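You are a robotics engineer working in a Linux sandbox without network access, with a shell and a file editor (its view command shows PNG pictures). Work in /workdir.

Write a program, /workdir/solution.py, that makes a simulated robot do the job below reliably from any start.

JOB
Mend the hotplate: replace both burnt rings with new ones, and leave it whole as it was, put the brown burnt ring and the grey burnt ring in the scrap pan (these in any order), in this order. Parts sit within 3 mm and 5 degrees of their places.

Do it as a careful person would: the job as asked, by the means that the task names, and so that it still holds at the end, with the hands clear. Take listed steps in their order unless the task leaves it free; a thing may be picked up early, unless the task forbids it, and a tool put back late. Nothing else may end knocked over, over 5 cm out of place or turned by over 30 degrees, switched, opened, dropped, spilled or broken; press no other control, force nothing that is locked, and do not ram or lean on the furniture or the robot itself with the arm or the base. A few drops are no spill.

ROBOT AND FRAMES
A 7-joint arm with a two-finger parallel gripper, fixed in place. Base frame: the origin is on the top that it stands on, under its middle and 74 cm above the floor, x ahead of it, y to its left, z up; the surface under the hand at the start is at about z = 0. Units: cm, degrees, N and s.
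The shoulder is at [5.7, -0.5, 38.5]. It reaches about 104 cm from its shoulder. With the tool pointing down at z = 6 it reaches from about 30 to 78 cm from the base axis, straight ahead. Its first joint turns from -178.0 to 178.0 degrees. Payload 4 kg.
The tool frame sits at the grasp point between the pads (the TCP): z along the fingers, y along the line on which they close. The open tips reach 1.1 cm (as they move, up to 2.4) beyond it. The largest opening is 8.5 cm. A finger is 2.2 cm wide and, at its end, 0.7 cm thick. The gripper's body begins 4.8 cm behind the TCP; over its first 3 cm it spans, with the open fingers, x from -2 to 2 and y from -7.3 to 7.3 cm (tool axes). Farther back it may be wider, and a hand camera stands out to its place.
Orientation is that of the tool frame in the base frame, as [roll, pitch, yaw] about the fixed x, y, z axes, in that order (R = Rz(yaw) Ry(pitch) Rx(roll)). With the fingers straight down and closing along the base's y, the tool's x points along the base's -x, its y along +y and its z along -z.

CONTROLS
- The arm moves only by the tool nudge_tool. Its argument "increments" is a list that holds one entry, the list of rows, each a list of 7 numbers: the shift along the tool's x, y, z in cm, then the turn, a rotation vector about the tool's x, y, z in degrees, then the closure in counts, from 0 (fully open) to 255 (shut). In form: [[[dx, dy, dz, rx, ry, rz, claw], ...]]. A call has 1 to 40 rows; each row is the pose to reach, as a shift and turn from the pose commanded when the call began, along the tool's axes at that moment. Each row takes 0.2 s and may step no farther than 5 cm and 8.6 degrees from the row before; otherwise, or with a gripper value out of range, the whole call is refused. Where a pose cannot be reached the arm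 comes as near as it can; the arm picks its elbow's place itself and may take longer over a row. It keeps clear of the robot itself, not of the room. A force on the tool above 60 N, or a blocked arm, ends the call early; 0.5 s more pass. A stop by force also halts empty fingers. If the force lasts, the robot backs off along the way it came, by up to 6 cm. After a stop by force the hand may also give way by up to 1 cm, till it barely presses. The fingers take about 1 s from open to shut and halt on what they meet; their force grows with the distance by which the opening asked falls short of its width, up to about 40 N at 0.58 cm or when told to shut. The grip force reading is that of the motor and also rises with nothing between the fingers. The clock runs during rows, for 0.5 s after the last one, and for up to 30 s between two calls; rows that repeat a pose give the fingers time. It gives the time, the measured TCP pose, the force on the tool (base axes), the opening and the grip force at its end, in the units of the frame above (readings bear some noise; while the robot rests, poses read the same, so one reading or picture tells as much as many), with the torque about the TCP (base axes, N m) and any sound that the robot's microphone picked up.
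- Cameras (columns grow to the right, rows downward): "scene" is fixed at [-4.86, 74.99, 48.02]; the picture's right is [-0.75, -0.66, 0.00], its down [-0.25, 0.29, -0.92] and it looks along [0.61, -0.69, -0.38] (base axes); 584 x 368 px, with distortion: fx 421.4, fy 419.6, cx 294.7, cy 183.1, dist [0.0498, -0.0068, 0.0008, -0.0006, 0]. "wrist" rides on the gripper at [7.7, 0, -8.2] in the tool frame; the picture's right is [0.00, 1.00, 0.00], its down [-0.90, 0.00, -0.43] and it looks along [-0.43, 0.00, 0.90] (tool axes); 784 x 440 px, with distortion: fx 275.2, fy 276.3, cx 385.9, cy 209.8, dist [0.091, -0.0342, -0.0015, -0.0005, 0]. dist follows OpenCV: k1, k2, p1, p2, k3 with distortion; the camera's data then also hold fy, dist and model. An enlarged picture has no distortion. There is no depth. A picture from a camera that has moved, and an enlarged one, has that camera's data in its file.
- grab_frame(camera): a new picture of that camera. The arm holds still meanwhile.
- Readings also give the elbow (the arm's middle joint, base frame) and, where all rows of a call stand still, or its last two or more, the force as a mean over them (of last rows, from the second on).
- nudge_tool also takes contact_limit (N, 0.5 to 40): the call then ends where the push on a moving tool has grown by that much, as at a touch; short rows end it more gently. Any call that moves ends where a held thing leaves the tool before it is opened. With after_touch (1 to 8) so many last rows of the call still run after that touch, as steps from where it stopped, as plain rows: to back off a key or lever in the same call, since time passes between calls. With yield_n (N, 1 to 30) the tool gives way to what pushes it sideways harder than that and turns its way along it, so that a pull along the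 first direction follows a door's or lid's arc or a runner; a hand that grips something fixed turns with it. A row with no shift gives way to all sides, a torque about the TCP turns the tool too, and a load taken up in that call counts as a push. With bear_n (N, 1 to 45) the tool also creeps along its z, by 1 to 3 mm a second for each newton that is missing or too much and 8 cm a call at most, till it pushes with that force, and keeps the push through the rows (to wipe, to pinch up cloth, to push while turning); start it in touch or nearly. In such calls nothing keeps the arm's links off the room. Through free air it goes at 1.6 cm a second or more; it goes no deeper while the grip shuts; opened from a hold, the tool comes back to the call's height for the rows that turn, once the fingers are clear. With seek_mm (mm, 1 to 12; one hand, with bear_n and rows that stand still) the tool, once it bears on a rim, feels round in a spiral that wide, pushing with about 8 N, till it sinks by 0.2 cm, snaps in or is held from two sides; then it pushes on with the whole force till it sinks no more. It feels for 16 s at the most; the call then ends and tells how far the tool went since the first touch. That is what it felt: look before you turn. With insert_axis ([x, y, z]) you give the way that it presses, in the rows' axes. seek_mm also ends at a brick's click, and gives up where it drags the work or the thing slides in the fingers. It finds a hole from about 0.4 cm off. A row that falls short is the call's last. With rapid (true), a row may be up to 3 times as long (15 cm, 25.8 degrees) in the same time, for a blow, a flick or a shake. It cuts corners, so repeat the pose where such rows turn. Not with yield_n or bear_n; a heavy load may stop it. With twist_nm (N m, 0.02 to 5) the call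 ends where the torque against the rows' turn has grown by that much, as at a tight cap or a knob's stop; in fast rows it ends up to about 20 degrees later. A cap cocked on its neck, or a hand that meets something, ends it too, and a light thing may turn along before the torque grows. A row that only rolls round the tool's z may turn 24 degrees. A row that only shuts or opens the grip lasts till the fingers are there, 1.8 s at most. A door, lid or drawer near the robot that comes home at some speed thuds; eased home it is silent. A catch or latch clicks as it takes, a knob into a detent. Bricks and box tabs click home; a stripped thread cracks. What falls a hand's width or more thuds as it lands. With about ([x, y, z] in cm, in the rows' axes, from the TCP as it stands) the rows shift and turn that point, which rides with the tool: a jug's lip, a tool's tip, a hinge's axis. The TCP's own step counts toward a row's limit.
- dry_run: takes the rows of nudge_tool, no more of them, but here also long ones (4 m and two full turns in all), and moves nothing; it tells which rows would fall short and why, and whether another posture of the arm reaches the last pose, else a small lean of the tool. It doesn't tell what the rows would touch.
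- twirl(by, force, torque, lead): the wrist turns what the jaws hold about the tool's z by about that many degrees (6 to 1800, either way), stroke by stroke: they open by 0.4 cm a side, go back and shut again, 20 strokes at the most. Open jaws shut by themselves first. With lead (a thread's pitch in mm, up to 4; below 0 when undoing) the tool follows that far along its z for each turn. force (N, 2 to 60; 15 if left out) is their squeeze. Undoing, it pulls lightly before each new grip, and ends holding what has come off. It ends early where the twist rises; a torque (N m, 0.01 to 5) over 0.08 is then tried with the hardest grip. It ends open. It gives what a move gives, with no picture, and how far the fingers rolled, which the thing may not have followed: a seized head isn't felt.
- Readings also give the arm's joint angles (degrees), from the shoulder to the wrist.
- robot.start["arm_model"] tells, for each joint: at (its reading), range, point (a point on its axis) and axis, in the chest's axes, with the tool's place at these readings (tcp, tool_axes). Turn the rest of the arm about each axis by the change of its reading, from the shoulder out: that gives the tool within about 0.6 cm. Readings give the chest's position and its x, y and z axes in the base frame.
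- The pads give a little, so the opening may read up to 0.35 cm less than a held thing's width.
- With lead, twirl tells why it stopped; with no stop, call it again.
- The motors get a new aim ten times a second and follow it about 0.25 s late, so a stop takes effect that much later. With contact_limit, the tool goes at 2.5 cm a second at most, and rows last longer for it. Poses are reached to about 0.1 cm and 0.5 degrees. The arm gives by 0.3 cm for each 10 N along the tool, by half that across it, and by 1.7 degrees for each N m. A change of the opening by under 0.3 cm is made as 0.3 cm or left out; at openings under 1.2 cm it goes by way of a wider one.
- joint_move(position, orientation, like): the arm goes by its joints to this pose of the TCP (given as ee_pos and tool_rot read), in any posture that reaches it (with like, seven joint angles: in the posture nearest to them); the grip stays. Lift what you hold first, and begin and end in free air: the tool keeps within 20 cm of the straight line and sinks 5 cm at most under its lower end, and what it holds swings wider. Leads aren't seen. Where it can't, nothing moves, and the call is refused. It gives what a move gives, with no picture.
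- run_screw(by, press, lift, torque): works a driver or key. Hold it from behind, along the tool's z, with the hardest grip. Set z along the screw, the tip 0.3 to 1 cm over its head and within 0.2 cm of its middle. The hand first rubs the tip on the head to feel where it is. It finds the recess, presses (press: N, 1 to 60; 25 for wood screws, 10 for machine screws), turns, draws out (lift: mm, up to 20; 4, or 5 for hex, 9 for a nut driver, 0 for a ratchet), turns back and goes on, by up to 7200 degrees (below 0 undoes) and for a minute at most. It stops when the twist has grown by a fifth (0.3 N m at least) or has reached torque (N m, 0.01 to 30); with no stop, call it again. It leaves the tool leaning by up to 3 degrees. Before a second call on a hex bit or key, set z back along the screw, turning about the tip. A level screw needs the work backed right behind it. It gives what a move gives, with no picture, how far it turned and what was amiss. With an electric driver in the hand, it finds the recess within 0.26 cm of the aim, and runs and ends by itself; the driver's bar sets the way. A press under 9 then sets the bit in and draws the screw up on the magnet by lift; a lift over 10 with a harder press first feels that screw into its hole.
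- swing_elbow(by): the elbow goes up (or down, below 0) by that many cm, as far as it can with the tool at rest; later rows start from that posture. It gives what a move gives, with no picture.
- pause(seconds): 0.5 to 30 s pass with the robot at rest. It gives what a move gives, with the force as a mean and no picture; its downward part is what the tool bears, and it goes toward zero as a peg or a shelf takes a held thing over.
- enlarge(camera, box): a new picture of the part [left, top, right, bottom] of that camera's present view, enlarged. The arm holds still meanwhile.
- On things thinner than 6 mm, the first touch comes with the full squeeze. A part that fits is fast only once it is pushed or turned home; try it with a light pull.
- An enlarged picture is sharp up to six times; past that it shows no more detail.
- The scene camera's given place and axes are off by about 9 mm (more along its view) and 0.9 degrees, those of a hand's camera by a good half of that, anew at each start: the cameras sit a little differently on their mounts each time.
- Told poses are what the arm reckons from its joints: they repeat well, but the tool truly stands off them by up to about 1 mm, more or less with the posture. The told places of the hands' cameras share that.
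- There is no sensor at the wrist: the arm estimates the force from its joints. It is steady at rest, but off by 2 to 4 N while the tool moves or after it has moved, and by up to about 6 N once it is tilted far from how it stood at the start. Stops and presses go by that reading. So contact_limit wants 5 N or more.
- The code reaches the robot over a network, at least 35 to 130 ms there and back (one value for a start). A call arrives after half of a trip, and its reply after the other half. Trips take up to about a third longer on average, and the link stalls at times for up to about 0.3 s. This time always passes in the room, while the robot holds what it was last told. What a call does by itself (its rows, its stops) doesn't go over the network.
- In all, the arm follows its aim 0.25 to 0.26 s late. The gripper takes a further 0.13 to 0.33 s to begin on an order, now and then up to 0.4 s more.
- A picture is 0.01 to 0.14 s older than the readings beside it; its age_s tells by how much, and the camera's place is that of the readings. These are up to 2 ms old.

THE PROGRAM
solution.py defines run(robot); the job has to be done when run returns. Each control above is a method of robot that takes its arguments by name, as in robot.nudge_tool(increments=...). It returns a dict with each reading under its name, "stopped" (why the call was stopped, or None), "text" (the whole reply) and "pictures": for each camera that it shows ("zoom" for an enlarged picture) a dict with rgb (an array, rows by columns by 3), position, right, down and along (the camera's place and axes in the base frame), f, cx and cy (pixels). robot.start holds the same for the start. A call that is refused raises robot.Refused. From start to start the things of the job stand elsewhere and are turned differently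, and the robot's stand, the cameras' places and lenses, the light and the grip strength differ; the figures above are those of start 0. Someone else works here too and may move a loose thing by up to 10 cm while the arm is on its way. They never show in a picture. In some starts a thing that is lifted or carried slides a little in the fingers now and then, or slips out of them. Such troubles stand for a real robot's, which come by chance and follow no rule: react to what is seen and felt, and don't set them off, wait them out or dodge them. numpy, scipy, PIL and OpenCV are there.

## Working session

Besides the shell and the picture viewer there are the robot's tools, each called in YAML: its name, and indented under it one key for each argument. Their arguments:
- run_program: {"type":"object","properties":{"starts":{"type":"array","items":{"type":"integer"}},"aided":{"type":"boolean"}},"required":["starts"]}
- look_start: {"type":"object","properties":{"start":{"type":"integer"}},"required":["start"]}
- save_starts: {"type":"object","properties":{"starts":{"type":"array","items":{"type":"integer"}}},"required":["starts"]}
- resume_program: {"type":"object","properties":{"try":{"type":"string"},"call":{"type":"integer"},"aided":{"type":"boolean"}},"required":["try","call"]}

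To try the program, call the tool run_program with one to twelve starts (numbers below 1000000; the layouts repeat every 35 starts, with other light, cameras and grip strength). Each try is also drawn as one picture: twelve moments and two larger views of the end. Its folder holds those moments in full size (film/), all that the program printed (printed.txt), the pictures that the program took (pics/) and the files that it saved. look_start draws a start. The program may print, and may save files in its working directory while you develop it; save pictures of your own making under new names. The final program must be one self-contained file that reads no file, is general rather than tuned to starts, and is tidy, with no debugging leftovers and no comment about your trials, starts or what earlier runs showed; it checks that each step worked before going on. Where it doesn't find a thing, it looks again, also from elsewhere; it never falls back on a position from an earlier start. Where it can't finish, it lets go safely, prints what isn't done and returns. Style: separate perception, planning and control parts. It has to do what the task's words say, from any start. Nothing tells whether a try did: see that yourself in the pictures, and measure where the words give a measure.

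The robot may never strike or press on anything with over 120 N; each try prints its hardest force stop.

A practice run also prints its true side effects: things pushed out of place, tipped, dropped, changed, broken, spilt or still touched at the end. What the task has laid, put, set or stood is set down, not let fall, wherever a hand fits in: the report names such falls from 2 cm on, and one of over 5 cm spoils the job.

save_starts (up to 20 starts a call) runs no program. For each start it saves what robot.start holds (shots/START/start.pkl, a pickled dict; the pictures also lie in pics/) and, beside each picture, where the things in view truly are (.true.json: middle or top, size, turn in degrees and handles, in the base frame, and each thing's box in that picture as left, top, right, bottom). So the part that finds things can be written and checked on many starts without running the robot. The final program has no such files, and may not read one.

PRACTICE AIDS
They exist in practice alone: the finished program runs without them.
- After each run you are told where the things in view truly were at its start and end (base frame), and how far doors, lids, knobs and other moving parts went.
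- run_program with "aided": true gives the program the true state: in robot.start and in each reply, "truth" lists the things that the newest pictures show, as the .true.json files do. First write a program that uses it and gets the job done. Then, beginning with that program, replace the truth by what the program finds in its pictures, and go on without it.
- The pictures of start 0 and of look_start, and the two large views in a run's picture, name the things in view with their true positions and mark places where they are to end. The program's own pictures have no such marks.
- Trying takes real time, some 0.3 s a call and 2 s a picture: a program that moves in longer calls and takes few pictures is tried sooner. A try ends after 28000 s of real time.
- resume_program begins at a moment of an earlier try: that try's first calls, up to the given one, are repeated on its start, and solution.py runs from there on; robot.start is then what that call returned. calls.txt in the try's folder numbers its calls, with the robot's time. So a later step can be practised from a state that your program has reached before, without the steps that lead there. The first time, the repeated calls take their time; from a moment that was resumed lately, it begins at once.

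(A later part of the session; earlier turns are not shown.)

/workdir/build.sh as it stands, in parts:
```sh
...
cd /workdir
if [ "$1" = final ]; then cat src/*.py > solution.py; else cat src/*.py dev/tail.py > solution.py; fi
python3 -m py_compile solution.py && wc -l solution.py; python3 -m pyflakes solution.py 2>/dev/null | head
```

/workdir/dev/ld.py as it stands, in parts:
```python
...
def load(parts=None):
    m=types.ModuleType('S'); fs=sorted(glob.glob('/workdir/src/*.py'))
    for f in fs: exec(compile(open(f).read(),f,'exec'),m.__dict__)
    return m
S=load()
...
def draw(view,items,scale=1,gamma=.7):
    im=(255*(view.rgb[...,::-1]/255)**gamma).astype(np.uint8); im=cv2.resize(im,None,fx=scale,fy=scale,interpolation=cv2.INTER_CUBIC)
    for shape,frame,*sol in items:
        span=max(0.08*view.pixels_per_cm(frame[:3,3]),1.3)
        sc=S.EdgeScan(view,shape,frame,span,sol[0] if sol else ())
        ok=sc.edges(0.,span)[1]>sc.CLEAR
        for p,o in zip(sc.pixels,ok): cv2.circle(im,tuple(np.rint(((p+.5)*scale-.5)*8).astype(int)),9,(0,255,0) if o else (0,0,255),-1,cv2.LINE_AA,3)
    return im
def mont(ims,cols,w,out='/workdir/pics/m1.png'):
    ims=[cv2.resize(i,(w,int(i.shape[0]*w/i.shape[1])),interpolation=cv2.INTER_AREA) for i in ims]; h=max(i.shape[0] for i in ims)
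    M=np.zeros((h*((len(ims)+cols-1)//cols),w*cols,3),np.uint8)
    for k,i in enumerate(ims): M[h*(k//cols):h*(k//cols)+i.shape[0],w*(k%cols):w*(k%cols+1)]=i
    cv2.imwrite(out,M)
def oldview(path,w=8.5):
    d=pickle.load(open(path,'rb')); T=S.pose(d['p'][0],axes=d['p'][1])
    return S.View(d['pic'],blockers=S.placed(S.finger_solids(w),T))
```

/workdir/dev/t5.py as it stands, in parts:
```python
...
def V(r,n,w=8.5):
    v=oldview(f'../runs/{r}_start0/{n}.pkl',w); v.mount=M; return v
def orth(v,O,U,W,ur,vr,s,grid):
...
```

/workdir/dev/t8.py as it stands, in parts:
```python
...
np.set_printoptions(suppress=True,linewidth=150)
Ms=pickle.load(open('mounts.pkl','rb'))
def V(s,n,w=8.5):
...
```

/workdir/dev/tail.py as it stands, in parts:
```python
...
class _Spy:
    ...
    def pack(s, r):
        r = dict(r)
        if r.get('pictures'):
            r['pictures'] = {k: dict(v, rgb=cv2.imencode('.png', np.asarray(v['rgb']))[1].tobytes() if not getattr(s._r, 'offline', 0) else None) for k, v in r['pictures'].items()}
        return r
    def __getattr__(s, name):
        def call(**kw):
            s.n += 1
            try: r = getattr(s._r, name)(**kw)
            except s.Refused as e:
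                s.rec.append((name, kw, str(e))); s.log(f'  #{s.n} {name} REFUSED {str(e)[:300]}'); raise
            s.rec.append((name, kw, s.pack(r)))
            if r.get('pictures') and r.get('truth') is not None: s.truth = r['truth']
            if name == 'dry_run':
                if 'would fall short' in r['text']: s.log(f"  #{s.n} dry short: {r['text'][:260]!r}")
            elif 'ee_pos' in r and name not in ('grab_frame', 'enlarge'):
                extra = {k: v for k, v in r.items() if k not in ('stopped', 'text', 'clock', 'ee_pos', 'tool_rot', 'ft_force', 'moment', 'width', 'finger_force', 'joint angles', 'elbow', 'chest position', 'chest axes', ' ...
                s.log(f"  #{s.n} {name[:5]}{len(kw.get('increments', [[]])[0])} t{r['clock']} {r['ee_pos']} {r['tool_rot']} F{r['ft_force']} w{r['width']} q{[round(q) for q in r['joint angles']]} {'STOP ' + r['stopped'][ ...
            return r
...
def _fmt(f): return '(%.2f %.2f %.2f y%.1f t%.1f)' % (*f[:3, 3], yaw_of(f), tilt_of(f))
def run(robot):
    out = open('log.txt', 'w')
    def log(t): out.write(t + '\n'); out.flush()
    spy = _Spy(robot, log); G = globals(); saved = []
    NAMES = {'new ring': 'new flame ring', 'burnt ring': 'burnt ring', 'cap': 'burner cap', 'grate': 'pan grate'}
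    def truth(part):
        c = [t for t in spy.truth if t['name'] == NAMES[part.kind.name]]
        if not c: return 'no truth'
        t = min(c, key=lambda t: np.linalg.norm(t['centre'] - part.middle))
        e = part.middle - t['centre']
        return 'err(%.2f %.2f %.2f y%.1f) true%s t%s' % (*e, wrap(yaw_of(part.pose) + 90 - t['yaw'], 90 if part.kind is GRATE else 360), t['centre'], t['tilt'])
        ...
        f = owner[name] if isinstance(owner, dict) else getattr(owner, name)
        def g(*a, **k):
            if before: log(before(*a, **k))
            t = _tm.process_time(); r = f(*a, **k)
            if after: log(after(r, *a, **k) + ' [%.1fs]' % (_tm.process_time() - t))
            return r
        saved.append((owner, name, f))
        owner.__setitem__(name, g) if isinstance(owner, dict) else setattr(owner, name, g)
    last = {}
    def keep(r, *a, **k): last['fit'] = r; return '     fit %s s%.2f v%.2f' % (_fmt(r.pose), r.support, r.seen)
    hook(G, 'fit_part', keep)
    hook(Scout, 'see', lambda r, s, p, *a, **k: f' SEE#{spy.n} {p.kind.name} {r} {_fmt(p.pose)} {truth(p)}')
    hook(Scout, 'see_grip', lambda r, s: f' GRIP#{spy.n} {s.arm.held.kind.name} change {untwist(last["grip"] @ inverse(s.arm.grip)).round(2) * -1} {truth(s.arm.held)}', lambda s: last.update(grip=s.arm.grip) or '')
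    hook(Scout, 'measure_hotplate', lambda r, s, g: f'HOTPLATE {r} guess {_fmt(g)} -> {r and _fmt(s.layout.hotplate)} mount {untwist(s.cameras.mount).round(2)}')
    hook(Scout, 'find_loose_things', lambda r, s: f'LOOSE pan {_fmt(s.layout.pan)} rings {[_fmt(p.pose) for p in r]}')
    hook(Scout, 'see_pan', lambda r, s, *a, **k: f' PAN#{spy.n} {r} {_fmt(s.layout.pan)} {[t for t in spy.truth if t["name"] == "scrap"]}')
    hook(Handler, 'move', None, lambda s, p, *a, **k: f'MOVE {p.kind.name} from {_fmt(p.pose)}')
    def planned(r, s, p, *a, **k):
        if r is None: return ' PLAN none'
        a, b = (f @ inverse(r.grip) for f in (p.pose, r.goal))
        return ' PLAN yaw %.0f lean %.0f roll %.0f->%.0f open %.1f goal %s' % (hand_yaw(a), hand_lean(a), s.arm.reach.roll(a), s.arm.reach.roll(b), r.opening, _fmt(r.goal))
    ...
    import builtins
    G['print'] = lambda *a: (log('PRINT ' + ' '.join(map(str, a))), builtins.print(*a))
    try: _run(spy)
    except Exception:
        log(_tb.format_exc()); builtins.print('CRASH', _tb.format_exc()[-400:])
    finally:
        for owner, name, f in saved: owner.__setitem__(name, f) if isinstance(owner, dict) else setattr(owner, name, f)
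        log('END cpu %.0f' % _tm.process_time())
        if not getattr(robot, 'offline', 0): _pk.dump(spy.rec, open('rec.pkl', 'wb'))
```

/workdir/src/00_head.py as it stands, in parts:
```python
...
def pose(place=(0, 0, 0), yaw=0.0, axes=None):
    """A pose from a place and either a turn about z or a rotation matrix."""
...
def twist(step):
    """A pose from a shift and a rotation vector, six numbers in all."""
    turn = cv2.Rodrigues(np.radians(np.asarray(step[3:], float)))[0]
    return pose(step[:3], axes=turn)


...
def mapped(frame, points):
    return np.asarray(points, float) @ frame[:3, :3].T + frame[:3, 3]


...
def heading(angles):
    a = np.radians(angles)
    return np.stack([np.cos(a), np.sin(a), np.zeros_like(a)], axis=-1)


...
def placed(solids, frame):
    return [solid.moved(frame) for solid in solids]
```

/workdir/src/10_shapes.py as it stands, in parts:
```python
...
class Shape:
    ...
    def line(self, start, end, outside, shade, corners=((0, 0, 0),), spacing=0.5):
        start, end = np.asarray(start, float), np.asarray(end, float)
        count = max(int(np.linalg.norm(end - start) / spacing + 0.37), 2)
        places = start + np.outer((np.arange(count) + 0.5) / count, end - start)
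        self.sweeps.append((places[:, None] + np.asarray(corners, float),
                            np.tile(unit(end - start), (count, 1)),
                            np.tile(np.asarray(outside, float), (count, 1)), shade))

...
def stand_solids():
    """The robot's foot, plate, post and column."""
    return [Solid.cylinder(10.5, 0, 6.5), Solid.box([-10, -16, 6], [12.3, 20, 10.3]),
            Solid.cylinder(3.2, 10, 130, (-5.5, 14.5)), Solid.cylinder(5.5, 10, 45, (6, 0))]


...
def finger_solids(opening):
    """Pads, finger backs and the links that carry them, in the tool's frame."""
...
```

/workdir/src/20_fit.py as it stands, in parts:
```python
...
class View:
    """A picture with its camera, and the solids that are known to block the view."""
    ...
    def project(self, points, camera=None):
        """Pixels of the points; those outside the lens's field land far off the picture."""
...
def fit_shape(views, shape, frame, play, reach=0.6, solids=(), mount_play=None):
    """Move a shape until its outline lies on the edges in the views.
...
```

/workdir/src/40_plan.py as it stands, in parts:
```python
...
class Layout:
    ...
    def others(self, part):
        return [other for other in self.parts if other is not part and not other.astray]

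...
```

```bash
cd /workdir; grep . runs/009_start11/log.txt | cut -c1-200 | head -135
```

```text
  #1 nudge5 t1.6 [45.18, 8.75, 46.03] [179.9, 0.1, 179.9] F[-0.5, -0.8, 0.5] w8.52 q[-35, 29, -78, 81, 28, 92, 139]  {"joints allow a turn about the tool's z of": [340.0, -60.0]}
  #2 joint0 t9.2 [39.97, -0.04, 46.01] [-179.7, -20.0, -0.2] F[1.3, 0.5, -1.3] w8.52 q[-8, -10, -6, 109, -2, 61, 3]  
  #5 nudge9 t12.3 [39.38, 10.59, 39.31] [179.9, -15.0, 30.1] F[0.8, -1.4, 2.5] w8.52 q[2, -3, -12, 114, -6, 55, 20]  {"joints allow a turn about the tool's z of": [190.0, -150.0]}
  #8 nudge14 t15.9 [39.48, 12.08, 39.48] [179.9, -14.9, -30.1] F[-0.9, -0.4, 0.3] w8.52 q[10, 3, -22, 108, 16, 63, -69]  {"joints allow a turn about the tool's z of": [100.0, -240.0]}
  #11 nudge9 t18.9 [47.88, 12.95, 23.95] [179.9, -14.9, -30.1] F[-0.5, 0.5, 1.3] w8.52 q[14, 26, -16, 112, 31, 40, -82]  {"joints allow a turn about the tool's z of": [180.0, -290.0]}
  #14 nudge14 t22.5 [47.88, 9.7, 24.12] [179.6, -15.3, 29.9] F[0.8, 0.6, 0.3] w8.52 q[-24, 28, -44, 118, 32, 30, -11]  {"joints allow a turn about the tool's z of": [260.0, -220.0]}
  #17 nudge14 t26.1 [30.65, 8.07, 24.14] [180.0, -15.1, 89.8] F[0.9, -0.5, 0.8] w8.52 q[-59, 36, -84, 135, 34, 40, 42]  {"joints allow a turn about the tool's z of": [280.0, -200.0]}
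  #20 nudge14 t29.7 [30.61, 11.35, 24.47] [-180.0, 0.1, 29.9] F[0.0, -0.8, 1.5] w8.52 q[-20, 18, -54, 130, 21, 42, -19]  {"joints allow a turn about the tool's z of": [180.0, -270.0]}
HOTPLATE True guess (40.67 11.33 0.00 y90.0 t0.0) -> (40.06 12.10 0.00 y90.0 t0.0) mount [-0.5   0.22  0.56 -0.34 -0.14 -0.36] [1.2s]
  #23 nudge17 t34.5 [68.81, 17.33, 30.82] [-179.8, -14.7, 29.8] F[-0.3, -0.3, -0.7] w8.52 q[-7, 48, -44, 65, 33, 64, -4]  {"joints allow a turn about the tool's z of": [210.0, -190.0]}
     fit (53.65 50.96 0.00 y-115.2 t0.0) s0.55 v1.00 [0.1s]
  #26 nudge27 t41.7 [-0.26, 36.19, 27.5] [179.5, 30.0, 119.6] F[0.7, 0.6, 0.6] w8.52 q[76, 51, -57, 86, 35, 97, -19]  {"joints allow a turn about the tool's z of": [180.0, -210.0]}
     fit (31.89 31.39 0.00 y168.1 t0.0) s0.92 v1.00 [0.1s]
     fit (10.51 26.19 0.00 y168.4 t0.0) s0.92 v1.00 [0.1s]
LOOSE pan (76.29 21.49 0.00 y10.9 t0.0) rings ['(31.89 31.39 0.00 y168.1 t0.0)', '(10.51 26.19 0.00 y168.4 t0.0)'] [1.9s]
MOVE grate from (50.06 12.10 8.50 y90.0 t0.0)
 PLAN yaw 45 lean 0 roll 10->43 open 5.5 goal (30.06 12.10 9.40 y135.0 t0.0) [0.1s]
  #30 nudge22 t47.9 [50.05, 12.01, 23.99] [179.9, 0.3, 44.9] F[-1.0, -0.4, 0.1] w8.52 q[-14, 40, -47, 97, 34, 59, 0]  {"joints allow a turn about the tool's z of": [260.0, -200.0]}
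  #31 nudge1 t49.3 [50.04, 12.03, 23.99] [179.9, 0.3, 44.9] F[-0.9, -0.5, 0.2] w5.52 q[-14, 40, -47, 97, 34, 59, 0]  {'mean force': [-0.91, -0.47, 0.09], "joints allow a turn about the tool's z of": [
     fit (50.04 12.13 8.51 y90.1 t0.1) s0.86 v0.90 [0.1s]
     fit (50.04 12.13 8.50 y90.1 t0.0) s0.86 v0.90 [0.1s]
 SEE#32 grate True (50.04 12.13 8.50 y90.1 t0.0) err(0.04 0.13 -0.05 y0.1) true[50.0, 12.0, 11.3] t0 [0.2s]
  #33 nudge5 t51.2 [50.06, 12.18, 18.09] [-179.9, -0.1, 45.0] F[-0.2, -0.4, 2.3] w5.52 q[-12, 45, -44, 101, 39, 51, -4]  {"joints allow a turn about the tool's z of": [260.0, -200.0]}
  #34 nudge5 t52.8 [50.05, 12.11, 15.62] [-179.9, 0.0, 45.0] F[0.2, 0.7, 2.8] w5.52 q[-11, 47, -42, 102, 41, 47, -6]  {"joints allow a turn about the tool's z of": [260.0, -200.0]}
  #35 nudge1 t54.4 [50.04, 12.06, 15.62] [-179.9, 0.0, 45.3] F[1.7, 0.1, 2.8] w3.15 q[-11, 47, -42, 102, 41, 47, -6]  {'mean force': [1.31, 0.04, 2.83], "joints allow a turn about the tool's z of": [2
  #36 nudge9 t56.8 [49.99, 12.2, 24.12] [179.7, -0.1, 44.8] F[-2.2, 0.5, -5.0] w3.15 q[-15, 40, -48, 98, 34, 58, -1]  {"joints allow a turn about the tool's z of": [260.0, -200.0]}
  #38 nudge11 t59.7 [30.09, 12.03, 25.07] [-179.4, -0.1, 90.2] F[1.1, 0.3, -4.3] w3.15 q[-30, 26, -73, 129, 33, 48, 26]  {"joints allow a turn about the tool's z of": [240.0, -210.0]}
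     fit (29.99 12.17 17.96 y135.2 t0.4) s0.69 v0.57 [0.1s]
 GRIP#39 grate change [ 0.11 -0.06  0.01 -0.27  0.14 -0.01] err(0.01 0.16 0.01 y0.2) true[30.0, 12.0, 20.7] t0 [0.1s]
  #40 nudge8 t62.1 [30.15, 12.1, 18.12] [-179.9, 0.1, 90.2] F[-0.2, 0.2, -1.2] w3.15 q[-14, 32, -55, 135, 48, 36, 12]  {"joints allow a turn about the tool's z of": [320.0, -200.0]}
  #41 nudge1 t62.9 [30.17, 11.89, 18.15] [-179.9, 0.1, 90.1] F[1.0, 0.5, -3.2] w3.15 q[-15, 32, -55, 135, 48, 36, 12]  {"joints allow a turn about the tool's z of": [320.0, -200.0]}
  #42 nudge1 t63.7 [30.11, 11.91, 18.1] [-179.8, 0.2, 89.7] F[0.3, 1.0, -3.6] w3.15 q[-15, 32, -55, 135, 49, 36, 11]  {"joints allow a turn about the tool's z of": [320.0, -200.0]}
  #43 nudge4 t65.4 [30.12, 11.96, 16.56] [-179.8, 0.2, 90.2] F[-0.5, 1.8, -4.1] w3.15 q[-11, 34, -51, 136, 53, 33, 8] STOP stopped in row 4: the force on the tool changed by as much as was asked; the 
  #44 nudge1 t66.6 [30.08, 12.04, 16.49] [-179.9, 0.2, 90.2] F[-1.1, -0.2, 2.4] w4.05 q[-11, 34, -51, 136, 53, 33, 7]  {'mean force': [-0.92, 0.24, 1.27], "joints allow a turn about the tool's z of": 
  #45 nudge10 t69.2 [30.1, 12.07, 24.99] [-179.9, 0.2, 90.2] F[0.5, 2.6, 1.6] w4.05 q[-29, 24, -71, 129, 32, 48, 26]  {"joints allow a turn about the tool's z of": [240.0, -210.0]}
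     fit (30.17 12.15 9.46 y135.2 t0.3) s0.69 v0.86 [0.1s]
     fit (30.16 12.11 9.40 y135.2 t0.0) s0.69 v0.86 [0.1s]
 SEE#46 grate True (30.16 12.11 9.40 y135.2 t0.0) err(-0.04 0.11 -0.05 y0.2) true[30.2, 12.0, 12.2] t0 [0.2s]
MOVE cap from (50.06 12.10 10.90 y90.0 t0.0)
 PLAN yaw 75 lean 0 roll 40->50 open 7.4 goal (53.86 17.10 8.50 y105.0 t0.0) [0.1s]
  #49 nudge10 t72.3 [50.11, 12.01, 21.61] [-179.9, 0.2, 74.9] F[-1.7, -0.8, 1.5] w4.05 q[-17, 44, -52, 99, 41, 58, 24]  {"joints allow a turn about the tool's z of": [290.0, -170.0]}
  #50 nudge1 t73.9 [50.11, 12.01, 21.61] [-179.9, 0.2, 74.9] F[-1.9, -0.9, 1.4] w7.44 q[-17, 44, -52, 99, 41, 58, 24]  {'mean force': [-1.72, -0.75, 1.41], "joints allow a turn about the tool's z of":
     fit (50.04 12.12 10.94 y90.0 t0.8) s0.93 v1.00 [0.1s]
     fit (50.04 12.10 10.90 y90.0 t0.0) s0.93 v1.00 [0.0s]
 SEE#51 cap True (50.04 12.10 10.90 y90.0 t0.0) err(0.04 0.10 -0.05 y0.0) true[50.0, 12.0, 11.7] t0 [0.1s]
  #52 nudge5 t75.7 [50.05, 12.13, 15.62] [-179.9, -0.2, 74.9] F[-0.2, 0.1, 2.3] w7.44 q[-14, 49, -47, 102, 46, 50, 20]  {"joints allow a turn about the tool's z of": [290.0, -170.0]}
  #53 nudge5 t77.3 [49.98, 12.12, 13.1] [-179.8, -0.1, 74.9] F[-0.1, 1.6, 2.9] w7.44 q[-13, 52, -45, 103, 49, 47, 18]  {"joints allow a turn about the tool's z of": [290.0, -170.0]}
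  #54 nudge1 t79.4 [50.02, 12.09, 13.17] [179.8, -0.1, 75.2] F[0.9, 1.0, 2.6] w5.79 q[-13, 51, -45, 103, 49, 47, 18]  {'mean force': [0.24, 0.93, 2.34], "joints allow a turn about the tool's z of": [2
  #55 nudge9 t81.8 [50.04, 12.17, 21.61] [180.0, 0.1, 74.8] F[-0.1, -0.5, -1.8] w5.79 q[-16, 44, -53, 99, 41, 58, 24]  {"joints allow a turn about the tool's z of": [290.0, -170.0]}
  #57 nudge6 t83.7 [53.86, 17.08, 19.14] [180.0, 0.0, 90.1] F[-2.0, 0.3, -0.8] w5.79 q[-9, 52, -52, 90, 45, 62, 35]  {"joints allow a turn about the tool's z of": [290.0, -160.0]}
     fit (53.83 17.12 16.92 y105.1 t1.1) s0.90 v0.81 [0.0s]
 GRIP#58 cap change [ 0.08 -0.03 -0.01 -0.04 -1.09 -0.  ] err(0.03 0.13 0.07 y0.1) true[53.8, 17.0, 17.6] t0 [0.1s]
  #59 nudge8 t86.1 [53.85, 17.01, 12.42] [-179.9, -1.1, 90.2] F[-1.3, 0.2, 0.7] w5.79 q[-8, 58, -49, 92, 51, 54, 32]  {"joints allow a turn about the tool's z of": [290.0, -160.0]}
  #60 nudge1 t87.1 [53.82, 17.01, 12.34] [-179.9, -1.1, 90.1] F[-0.3, 0.1, 0.8] w5.79 q[-8, 58, -49, 92, 51, 54, 32]  {"joints allow a turn about the tool's z of": [290.0, -160.0]}
  #61 nudge1 t87.9 [53.97, 17.07, 12.26] [-179.9, -1.1, 89.6] F[-0.5, 0.9, 0.5] w5.79 q[-8, 58, -49, 92, 51, 54, 31]  {"joints allow a turn about the tool's z of": [290.0, -160.0]}
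  #62 nudge4 t89.3 [53.88, 17.03, 10.77] [-180.0, -0.9, 90.1] F[-0.7, 0.2, 8.0] w5.79 q[-8, 59, -47, 93, 52, 52, 31]  {"joints allow a turn about the tool's z of": [290.0, -160.0]}
  #63 nudge1 t90.9 [53.86, 17.02, 10.78] [-180.0, -1.1, 90.1] F[0.3, 0.0, 3.3] w6.69 q[-8, 59, -47, 93, 52, 52, 31]  {'mean force': [0.23, 0.22, 2.91], "joints allow a turn about the tool's z of": [29
  #64 nudge10 t93.5 [53.87, 16.87, 19.08] [-180.0, -1.1, 90.1] F[-0.7, 0.5, 0.9] w6.69 q[-10, 52, -52, 90, 45, 60, 36]  {"joints allow a turn about the tool's z of": [290.0, -150.0]}
     fit (53.89 17.06 8.60 y105.0 t0.9) s0.75 v1.00 [0.1s]
     fit (53.91 17.04 8.50 y105.0 t0.0) s0.72 v1.00 [0.0s]
 SEE#65 cap True (53.91 17.04 8.50 y105.0 t0.0) err(0.01 0.14 -0.05 y0.0) true[53.9, 16.9, 9.3] t0 [0.1s]
MOVE burnt ring from (50.06 12.10 9.90 y90.0 t0.0)
 PLAN yaw 90 lean 0 roll 55->49 open 7.0 goal (70.06 6.60 0.00 y75.0 t0.0) [0.1s]
  #68 nudge5 t96.0 [50.01, 12.15, 20.69] [179.8, 0.1, 90.2] F[-0.4, -0.8, -0.1] w6.69 q[-18, 47, -55, 100, 45, 58, 36]  {"joints allow a turn about the tool's z of": [310.0, -160.0]}
  #69 nudge1 t97.3 [50.06, 12.14, 20.71] [179.8, 0.1, 90.2] F[-1.4, 0.1, 0.5] w7.08 q[-18, 47, -55, 100, 45, 58, 36]  {'mean force': [-1.2, 0.13, 0.51], "joints allow a turn about the tool's z of": [3
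     fit (50.01 12.25 10.36 y90.0 t2.2) s0.97 v1.00 [0.1s]
 SEE#70 burnt ring True (50.01 12.25 10.36 y90.0 t2.2) err(-0.02 0.25 0.45 y0.0) true[50.0, 12.0, 10.7] t0 [0.1s]
  #71 nudge5 t99.1 [49.85, 12.24, 15.19] [178.1, 0.0, 90.1] F[0.2, 0.4, 2.7] w7.08 q[-15, 50, -49, 104, 51, 49, 30]  {"joints allow a turn about the tool's z of": [310.0, -160.0]}
  #72 nudge1 t99.9 [49.94, 12.23, 15.22] [177.9, -0.4, 89.8] F[-1.5, 0.8, 1.3] w7.08 q[-15, 50, -49, 105, 51, 48, 30]  {"joints allow a turn about the tool's z of": [310.0, -160.0]}
  #73 nudge6 t101.8 [49.94, 12.28, 12.68] [178.0, -0.3, 89.8] F[0.6, 1.3, 2.2] w7.08 q[-13, 52, -46, 105, 54, 46, 28]  {"joints allow a turn about the tool's z of": [310.0, -160.0]}
  #74 nudge1 t103.7 [49.96, 12.25, 12.72] [177.7, -0.1, 90.2] F[1.2, 0.9, 2.4] w5.25 q[-14, 52, -47, 106, 55, 46, 27]  {'mean force': [0.6, 0.71, 2.37], "joints allow a turn about the tool's z of": [3
  #75 nudge9 t106.1 [49.64, 12.19, 21.21] [178.1, -0.4, 89.7] F[-0.8, -0.1, -0.9] w5.25 q[-18, 44, -55, 102, 45, 56, 35]  {"joints allow a turn about the tool's z of": [310.0, -160.0]}
  #77 nudge11 t109.2 [70.11, 6.67, 10.84] [179.6, 0.1, 75.4] F[-1.7, 1.3, 0.5] w5.25 q[-11, 70, -46, 57, 47, 68, 46]  {"joints allow a turn about the tool's z of": [270.0, -130.0]}
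     fit (70.09 6.75 8.35 y75.4 t3.4) s0.76 v0.91 [0.1s]
 GRIP#78 burnt ring change [ 0.05  0.11  0.13  3.77  0.43 -0.  ] err(0.13 0.33 0.35 y0.4) true[70.0, 6.4, 8.8] t2 [0.1s]
  #79 nudge8 t111.5 [69.97, 6.57, 4.08] [176.5, 0.5, 74.9] F[-0.5, 0.4, 0.9] w5.25 q[-10, 74, -41, 63, 51, 57, 40]  {"joints allow a turn about the tool's z of": [270.0, -140.0]}
  #80 nudge4 t113.2 [69.99, 6.56, 2.85] [176.3, 0.5, 74.9] F[-2.0, 0.1, 1.7] w5.25 q[-10, 75, -40, 62, 51, 56, 40] STOP stopped in row 4: the force on the tool changed by as much as was asked; the com
  #81 nudge9 t115.6 [69.49, 6.74, 10.93] [176.3, 0.5, 74.9] F[-0.3, 1.8, -0.5] w5.25 q[-11, 67, -42, 64, 47, 62, 41]  {"joints allow a turn about the tool's z of": [270.0, -140.0]}
     fit (69.58 6.79 8.46 y74.9 t0.2) s0.82 v0.91 [0.1s]
 GRIP#82 burnt ring change [ 0.01 -0.02 -0.02  0.08  0.23  0.01] err(0.08 0.29 0.26 y-0.1) true[69.5, 6.5, 9.0] t1 [0.1s]
  #83 nudge8 t118.0 [69.94, 6.56, 4.11] [176.0, 0.7, 74.9] F[-1.4, 0.8, -0.1] w5.25 q[-10, 73, -40, 63, 51, 56, 40]  {"joints allow a turn about the tool's z of": [270.0, -140.0]}
  #84 nudge4 t119.6 [70.06, 6.58, 2.87] [176.0, 0.7, 74.9] F[-1.0, 0.6, 2.3] w5.25 q[-10, 74, -40, 63, 51, 56, 40] STOP stopped in row 4: the force on the tool changed by as much as was asked; the com
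  #85 nudge9 t122.0 [69.53, 6.67, 10.94] [176.4, 0.6, 74.9] F[-0.1, 1.1, -1.4] w5.25 q[-11, 67, -42, 64, 47, 62, 42]  {"joints allow a turn about the tool's z of": [270.0, -140.0]}
     fit (69.63 6.73 8.44 y74.9 t0.5) s0.76 v0.92 [0.1s]
 GRIP#86 burnt ring change [ 0.01  0.02  0.03  0.2   0.03 -0.  ] err(0.04 0.32 0.34 y-0.1) true[69.6, 6.4, 8.9] t1 [0.1s]
  #87 nudge8 t124.4 [69.97, 6.72, 4.04] [176.0, 0.7, 75.4] F[-1.7, 0.7, 0.6] w5.25 q[-10, 73, -40, 63, 50, 56, 40]  {"joints allow a turn about the tool's z of": [270.0, -140.0]}
  #88 nudge4 t126.2 [70.06, 6.76, 2.84] [176.0, 0.7, 75.0] F[-0.8, 0.2, 1.7] w5.25 q[-9, 74, -39, 63, 50, 55, 40] STOP stopped in row 4: the force on the tool changed by as much as was asked; the comm
  #89 nudge9 t128.6 [69.51, 6.88, 10.97] [176.0, 0.7, 75.0] F[-0.1, -0.7, -0.9] w5.25 q[-10, 67, -41, 64, 47, 61, 42]  {"joints allow a turn about the tool's z of": [270.0, -140.0]}
     fit (69.62 6.92 8.52 y75.0 t0.2) s0.84 v0.92 [0.0s]
 GRIP#90 burnt ring change [-0.02 -0.01 -0.05  0.02  0.18  0.01] err(0.02 0.32 0.32 y0.0) true[69.6, 6.6, 9.0] t1 [0.1s]
  #91 nudge8 t130.9 [69.93, 6.43, 4.06] [175.7, 0.8, 75.0] F[-0.6, 0.5, -0.9] w5.25 q[-10, 73, -39, 64, 50, 56, 40]  {"joints allow a turn about the tool's z of": [270.0, -140.0]}
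  #92 nudge4 t132.5 [69.95, 6.36, 2.88] [175.8, 0.9, 75.0] F[-1.1, -0.4, 2.8] w5.25 q[-9, 74, -39, 63, 50, 55, 40] STOP stopped in row 4: the force on the tool changed by as much as was asked; the com
  #93 nudge9 t134.9 [69.51, 6.65, 10.91] [176.1, 0.8, 75.0] F[0.4, 0.4, -1.9] w5.25 q[-10, 67, -41, 64, 46, 61, 42]  {"joints allow a turn about the tool's z of": [270.0, -140.0]}
     fit (69.64 6.66 8.43 y75.0 t0.3) s0.80 v0.91 [0.1s]
 GRIP#94 burnt ring change [-0.02  0.04  0.04  0.16  0.02 -0.  ] err(0.04 0.36 0.33 y0.0) true[69.6, 6.3, 8.9] t1 [0.1s]
  #95 nudge8 t137.3 [69.76, 6.65, 4.01] [175.8, 0.9, 75.0] F[-0.6, -0.6, -0.2] w5.25 q[-9, 73, -39, 64, 50, 55, 40]  {"joints allow a turn about the tool's z of": [270.0, -140.0]}
  #96 nudge1 t138.1 [69.74, 6.66, 4.07] [175.8, 0.9, 75.0] F[-0.3, -0.5, -0.2] w5.25 q[-9, 73, -39, 64, 50, 55, 40]  {"joints allow a turn about the tool's z of": [270.0, -140.0]}
  #97 nudge4 t139.8 [69.86, 6.57, 2.87] [175.8, 0.9, 75.0] F[0.0, 0.4, 1.4] w5.25 q[-9, 74, -38, 63, 50, 55, 40] STOP stopped in row 4: the force on the tool changed by as much as was asked; the comma
  #98 nudge9 t142.2 [69.33, 6.91, 10.89] [175.8, 0.9, 75.0] F[0.1, 1.3, -1.4] w5.25 q[-10, 66, -40, 65, 46, 60, 41]  {"joints allow a turn about the tool's z of": [270.0, -140.0]}
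     fit (69.45 6.95 8.42 y75.0 t0.0) s0.83 v0.92 [0.1s]
 GRIP#99 burnt ring change [ 0.03 -0.03 -0.02 -0.03 -0.01 -0.  ] err(0.05 0.35 0.32 y0.0) true[69.4, 6.6, 8.9] t2 [0.1s]
  #100 nudge8 t144.6 [70.11, 6.5, 4.13] [175.7, 0.9, 75.0] F[0.2, -0.2, 0.4] w5.25 q[-9, 73, -38, 63, 49, 56, 41]  {"joints allow a turn about the tool's z of": [270.0, -140.0]}
  #101 nudge1 t145.4 [70.01, 6.53, 4.06] [175.8, 0.9, 75.0] F[0.3, -0.4, 0.6] w5.25 q[-9, 73, -38, 63, 49, 56, 41]  {"joints allow a turn about the tool's z of": [270.0, -140.0]}
  #102 nudge1 t146.2 [70.11, 6.45, 4.05] [175.7, 0.9, 75.0] F[-0.7, 0.5, 0.2] w5.25 q[-9, 73, -38, 63, 49, 56, 41]  {"joints allow a turn about the tool's z of": [270.0, -140.0]}
  #103 nudge4 t147.9 [70.09, 6.58, 2.84] [175.9, 0.9, 75.0] F[-1.0, -0.8, 1.6] w5.25 q[-9, 74, -38, 63, 49, 55, 41] STOP stopped in row 4: the force on the tool changed by as much as was asked; the co
  #104 nudge9 t150.3 [69.66, 6.71, 10.9] [175.8, 0.9, 75.0] F[-0.3, 1.0, -1.2] w5.25 q[-10, 66, -40, 64, 46, 60, 42]  {"joints allow a turn about the tool's z of": [270.0, -140.0]}
PRINT Not done: the burnt ring does not go down into its place
END cpu 7
```

```bash
cd /workdir && python3 - <<'E'
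p='dev/tail.py'; s=open(p).read()
a=s.index("                extra = {"); b=s.index("            return r\n        return call")
s=s[:a]+'''                extra = {k: v for k, v in r.items() if 'joints allow' not in k and k not in ('mean force', 'stopped', 'text', 'clock', 'ee_pos', 'tool_rot', 'ft_force', 'moment', 'width', 'finger_force', 'joint angles', 'elbow', 'chest position', 'chest axes', 'pictures', 'truth')}
                J = lambda v, f='%.2f': ' '.join(f % x for x in v)
                s.log(f"  #{s.n} {name[0]}{len(kw.get('increments', [[]])[0])} t{r['clock']:.0f} {J(r['ee_pos'])} | {J(r['tool_rot'], '%.1f')} F {J(r['ft_force'], '%.0f')} w{r['width']} q {J(r['joint angles'], '%.0f')} {'STOP ' + r['stopped'].replace('the force on the tool changed by as much as was asked', 'touch')[11:(30 if 'as much as' in r['stopped'] else 200)] if r['stopped'] else ''} {extra or ''}")
'''+s[b:]
s=s.replace('''        if not getattr(robot, 'offline', 0): _pk.dump(spy.rec, open('rec.pkl', 'wb'))''','''        if not getattr(robot, 'offline', 0): _pk.dump(spy.rec, open('rec.pkl', 'wb')); _pk.dump(cases, open('cases.pkl', 'wb'))''')
s=s.replace('''    last = {}
''','''    last = {}; cases = []
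    def case(tag, s, p):
        lay = s.layout
        cases.append(dict(tag=tag, n=spy.n + 1, kind=p.kind.name, pose=p.pose, tool=s.arm.tool, width=s.arm.width, mount=s.cameras.mount, hotplate=lay.hotplate, pan=lay.pan, others=[(o.kind.name, o.pose) for o in lay.others(p)]))
        return ''
''')
s=s.replace('''{_fmt(p.pose)} {truth(p)}')''','''{_fmt(p.pose)} {truth(p)}', lambda s, p, *a, **k: case('see', s, p))''')
s=s.replace("lambda s: last.update(grip=s.arm.grip) or '')","lambda s: last.update(grip=s.arm.grip) or case('grip', s, s.arm.held))")
s=s.replace("def log(t): out.write(t + '\\n'); out.flush()","def log(t):\n        if t: out.write(t + '\\n'); out.flush()")
open(p,'w').write(s)
E
cat >> dev/ld.py <<'E'
_rec={}
def rec(run):
    if run not in _rec:
        _rec.clear(); _rec[run]=pickle.load(open(glob.glob(f'/workdir/runs/{run}*/rec.pkl')[0] if '/' not in run else run+'/rec.pkl','rb'))
    return _rec[run]
def pic(run,n):
    r=rec(run)[n][2]; p=dict(list(r['pictures'].values())[0]); p['rgb']=cv2.imdecode(np.frombuffer(p['rgb'],np.uint8),1); return p,r
def view(run,n,mount=None):
    p,r=pic(run,n); T=S.pose(r['ee_pos'],axes=S.Rotation.from_euler('xyz',r['tool_rot'],degrees=True).as_matrix())
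    v=S.View(p,mount,S.placed(S.finger_solids(r['width']),T)+S.stand_solids()); v.truth=r.get('truth'); v.tool=T; return v
np.set_printoptions(suppress=True,linewidth=170)
E
cd dev; cat > t10.py <<'E'
from ld import *
M=S.twist([-0.5,0.22,0.56,-0.34,-0.14,-0.36])
a=view('009',70,M); b=view('009',78,M); c=view('009',65,M); d=view('009',58,M)
mont([draw(a,[(S.PLAIN_RING,S.pose([50.04,12.1,9.9],90))]),draw(b,[(S.PLAIN_RING,S.pose([70.09,6.75,8.35],75.4))]),draw(c,[]),draw(d,[])],2,784)
E
python3 t10.py
```

```text
Traceback (most recent call last):
  File "/workdir/dev/t10.py", line 3, in <module>
    a=view('009',70,M); b=view('009',78,M); c=view('009',65,M); d=view('009',58,M)
  File "/workdir/dev/ld.py", line 32, in view
    p,r=pic(run,n); T=S.pose(r['ee_pos'],axes=S.Rotation.from_euler('xyz',r['tool_rot'],degrees=True).as_matrix())
        ~~~^^^^^^^
  File "/workdir/dev/ld.py", line 30, in pic
    r=rec(run)[n][2]; p=dict(list(r['pictures'].values())[0]); p['rgb']=cv2.imdecode(np.frombuffer(p['rgb'],np.uint8),1); return p,r
      ~~~^^^^^
  File "/workdir/dev/ld.py", line 27, in rec
    _rec.clear(); _rec[run]=pickle.load(open(glob.glob(f'/workdir/runs/{run}*/rec.pkl')[0] if '/' not in run else run+'/rec.pkl','rb'))
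                                             ~~~~~~~~~~~~~~~~~~~~~~~~~~~~~~~~~~~~~~~~~~^^^
IndexError: list index out of range
```

View /workdir/pics/m1.png

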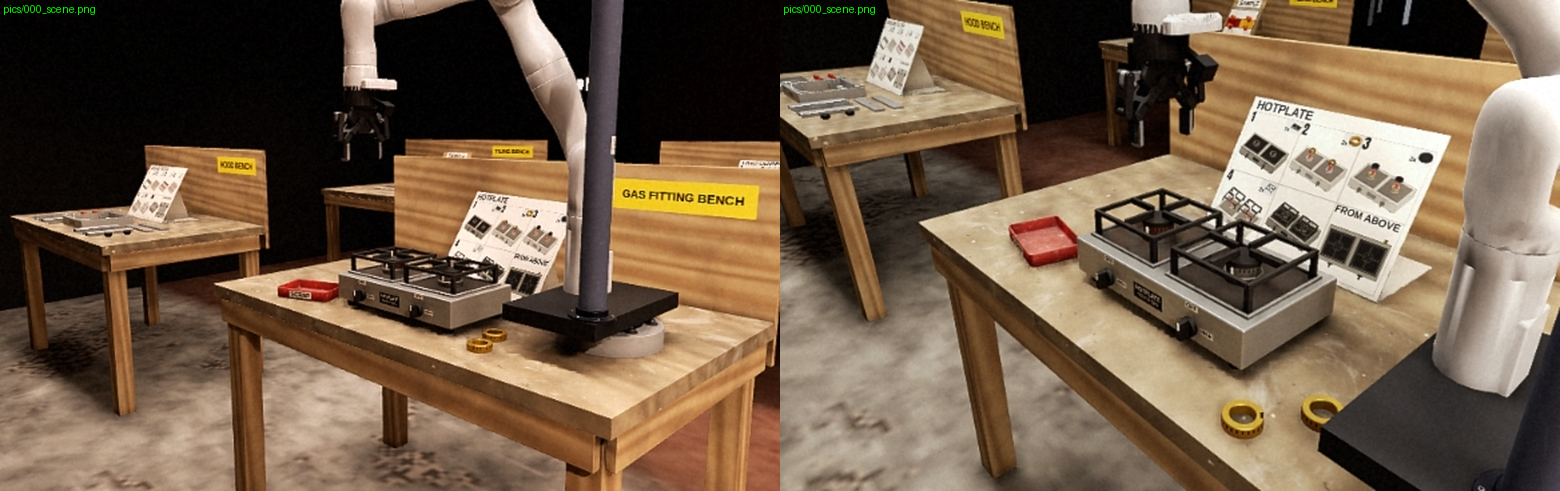

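```bash
cd /workdir; ls -la runs/009_start11 runs/009_start11/pics | head -60; du -sh runs/009_start11; cat runs/009_start11/printed.txt | tail -3
```

```text
runs/009_start11:
total 1576
drwxr-xr-x  4 agent agent    4096 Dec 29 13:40 .
drwxr-xr-x 11 agent agent    4096 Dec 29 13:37 ..
-rw-r--r--  1 agent agent    2100 Jan  1  1970 calls.txt
drwxr-xr-x  2 agent agent    4096 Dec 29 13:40 film
-rw-r--r--  1 agent agent 1489362 Jan  1  1970 film.png
-rw-r--r--  1 agent agent   17273 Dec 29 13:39 log.txt
drwxr-xr-x  2 agent agent    4096 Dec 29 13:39 pics
-rw-r--r--  1 agent agent      57 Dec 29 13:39 printed.txt
-rw-r--r--  1 agent agent   75844 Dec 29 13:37 solution.py

runs/009_start11/pics:
total 10960
drwxr-xr-x 2 agent agent   4096 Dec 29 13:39 .
drwxr-xr-x 4 agent agent   4096 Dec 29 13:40 ..
-rw-r--r-- 1 agent agent    276 Jan  1  1970 000_scene.json
-rw-r--r-- 1 agent agent 369069 Jan  1  1970 000_scene.png
-rw-r--r-- 1 agent agent    269 Jan  1  1970 000_wrist.json
-rw-r--r-- 1 agent agent 483969 Jan  1  1970 000_wrist.png
-rw-r--r-- 1 agent agent    273 Jan  1  1970 004_wrist.json
-rw-r--r-- 1 agent agent 476396 Jan  1  1970 004_wrist.png
-rw-r--r-- 1 agent agent    198 Jan  1  1970 007_zoom.json
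-rw-r--r-- 1 agent agent 524786 Jan  1  1970 007_zoom.png
-rw-r--r-- 1 agent agent    197 Jan  1  1970 011_zoom.json
-rw-r--r-- 1 agent agent 521427 Jan  1  1970 011_zoom.png
-rw-r--r-- 1 agent agent    197 Jan  1  1970 014_zoom.json
-rw-r--r-- 1 agent agent 504631 Jan  1  1970 014_zoom.png
-rw-r--r-- 1 agent agent    197 Jan  1  1970 018_zoom.json
-rw-r--r-- 1 agent agent 514050 Jan  1  1970 018_zoom.png
-rw-r--r-- 1 agent agent    194 Jan  1  1970 021_zoom.json
-rw-r--r-- 1 agent agent 446273 Jan  1  1970 021_zoom.png
-rw-r--r-- 1 agent agent    199 Jan  1  1970 025_zoom.json
-rw-r--r-- 1 agent agent 511861 Jan  1  1970 025_zoom.png
-rw-r--r-- 1 agent agent    277 Jan  1  1970 028_wrist.json
-rw-r--r-- 1 agent agent 471796 Jan  1  1970 028_wrist.png
-rw-r--r-- 1 agent agent    272 Jan  1  1970 033_wrist.json
-rw-r--r-- 1 agent agent 495352 Jan  1  1970 033_wrist.png
-rw-r--r-- 1 agent agent    197 Jan  1  1970 039_zoom.json
-rw-r--r-- 1 agent agent 501442 Jan  1  1970 039_zoom.png
-rw-r--r-- 1 agent agent    195 Jan  1  1970 048_zoom.json
-rw-r--r-- 1 agent agent 472722 Jan  1  1970 048_zoom.png
-rw-r--r-- 1 agent agent    194 Jan  1  1970 056_zoom.json
-rw-r--r-- 1 agent agent 471632 Jan  1  1970 056_zoom.png
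-rw-r--r-- 1 agent agent    198 Jan  1  1970 062_zoom.json
-rw-r--r-- 1 agent agent 430190 Jan  1  1970 062_zoom.png
-rw-r--r-- 1 agent agent    190 Jan  1  1970 071_zoom.json
-rw-r--r-- 1 agent agent 430533 Jan  1  1970 071_zoom.png
-rw-r--r-- 1 agent agent    191 Jan  1  1970 079_zoom.json
-rw-r--r-- 1 agent agent 424442 Jan  1  1970 079_zoom.png
-rw-r--r-- 1 agent agent    189 Jan  1  1970 085_zoom.json
-rw-r--r-- 1 agent agent 442733 Jan  1  1970 085_zoom.png
-rw-r--r-- 1 agent agent    197 Jan  1  1970 095_zoom.json
-rw-r--r-- 1 agent agent 427148 Jan  1  1970 095_zoom.png
-rw-r--r-- 1 agent agent    198 Jan  1  1970 100_zoom.json
-rw-r--r-- 1 agent agent 425296 Jan  1  1970 100_zoom.png
-rw-r--r-- 1 agent agent    196 Jan  1  1970 105_zoom.json
-rw-r--r-- 1 agent agent 426629 Jan  1  1970 105_zoom.png
-rw-r--r-- 1 agent agent    198 Jan  1  1970 110_zoom.json
-rw-r--r-- 1 agent agent 429501 Jan  1  1970 110_zoom.png
16M	runs/009_start11
Not done: the burnt ring does not go down into its place
```

```bash
cd /workdir && python3 - <<'E'
p='dev/tail.py'; s=open(p).read()
s=s.replace('''rgb=cv2.imencode('.png', np.asarray(v['rgb']))[1].tobytes() if not getattr(s._r, 'offline', 0) else None)''','rgb=None)')
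open(p,'w').write(s)
p='dev/ld.py'; s=open(p).read()
a=s.index('def pic('); b=s.index('def view(')
s=s[:a]+'''def folder(run): return glob.glob(f'/workdir/runs/{run}*')[0]
def pic(run,n):
    R=rec(run); r=R[n][2]; p=dict(list(r['pictures'].values())[0])
    k=sum(1 for x in R[1:n] if isinstance(x[2],dict) and x[2].get('pictures'))
    fs=sorted(glob.glob(folder(run)+'/pics/*.png'),key=lambda f:int(f.split('/')[-1].split('_')[0]))[2:]
    p['rgb']=cv2.imread(fs[k])[...,::-1]; return p,r
'''+s[b:]
open(p,'w').write(s)
E
cd dev; cat > t10.py <<'E'
from ld import *
import json
M=S.twist([-0.5,0.22,0.56,-0.34,-0.14,-0.36])
def V(n):
    f=f'../runs/009_start11/pics/{n:03d}_zoom'; p=json.load(open(f+'.json')); p['rgb']=cv2.imread(f+'.png')[...,::-1]; return S.View(p,M)
a,b,c,d=V(85),V(95),V(79),V(71)
mont([draw(a,[(S.PLAIN_RING,S.pose([50.04,12.1,9.9],90))]),draw(b,[(S.PLAIN_RING,S.pose([70.09,6.75,8.35],75.4))]),draw(c,[]),draw(d,[])],2,784)
E
python3 t10.py
```

```text
(no output)
```

View /workdir/pics/m1.png

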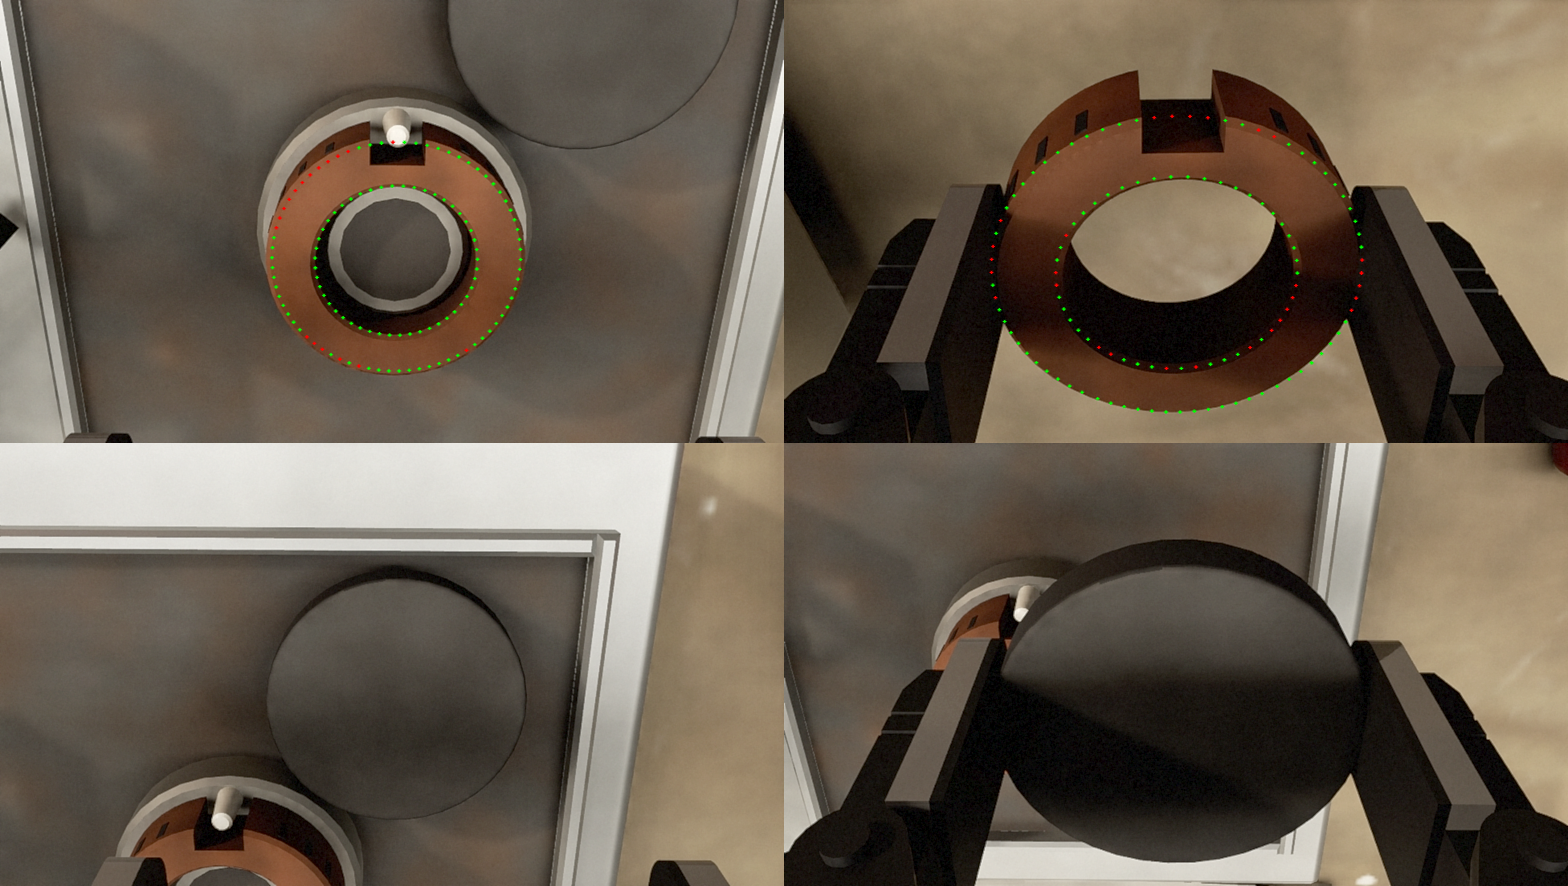

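```bash
cd /workdir/dev; cat > t11.py <<'E'
from ld import *
import json
M=S.twist([-0.5,0.22,0.56,-0.34,-0.14,-0.36])
def V(n):
    f=f'../runs/009_start11/pics/{n:03d}_zoom'; p=json.load(open(f+'.json')); p['rgb']=cv2.imread(f+'.png')[...,::-1]; return S.View(p,M)
def polar(v,F,z,r0,r1,s=200):
    rr,aa=np.meshgrid(np.arange(r0,r1,1/s),np.arange(-180,180,.5),indexing='ij')
    P=S.mapped(F,rr[...,None]*S.heading(aa)+z*S.Z)
    im=cv2.remap(v.rgb,v.project(P).astype(np.float32),None,cv2.INTER_CUBIC).clip(0,255)[...,::-1]
    im=np.ascontiguousarray((255*(im/255)**.6).astype(np.uint8))
    for r in np.arange(r0,r1,.1):
        y=int(round((r-r0)*s)); cv2.putText(im,'%.1f'%r,(1,y+3),0,.33,(0,255,255))
        for x in range(30,720,60): cv2.line(im,(x,y),(x+8,y),(0,255,0),1)
    return im
M0=pickle.load(open('mounts.pkl','rb'))[0]
def W(r,n): v=oldview(f'../runs/{r}_start0/{n}.pkl'); v.mount=M0; return v
ims=[]
for v,F in ((V(85),S.pose([50.04,12.1,9.9],90)),(W('005','c0z'),S.pose([40,7,9.9],90)),(W('004','r1z'),S.pose([26.1,27.1,0],-39))):
    F=S.fit_shape([v],S.PLAIN_RING,F,[.3,.3,0,0,0,0],.3).pose; ims.append(polar(v,F,1.6,1.2,3.0))
v=W('005','d0z'); F=S.fit_shape([v],S.BURNER,S.pose([40,7,0],90),[.3,.3,0,0,0,0],.3).pose; ims.append(polar(v,F,10.6,1.0,2.8))
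mont(ims,2,720)
E
python3 t11.py
```

```text
(no output)
```

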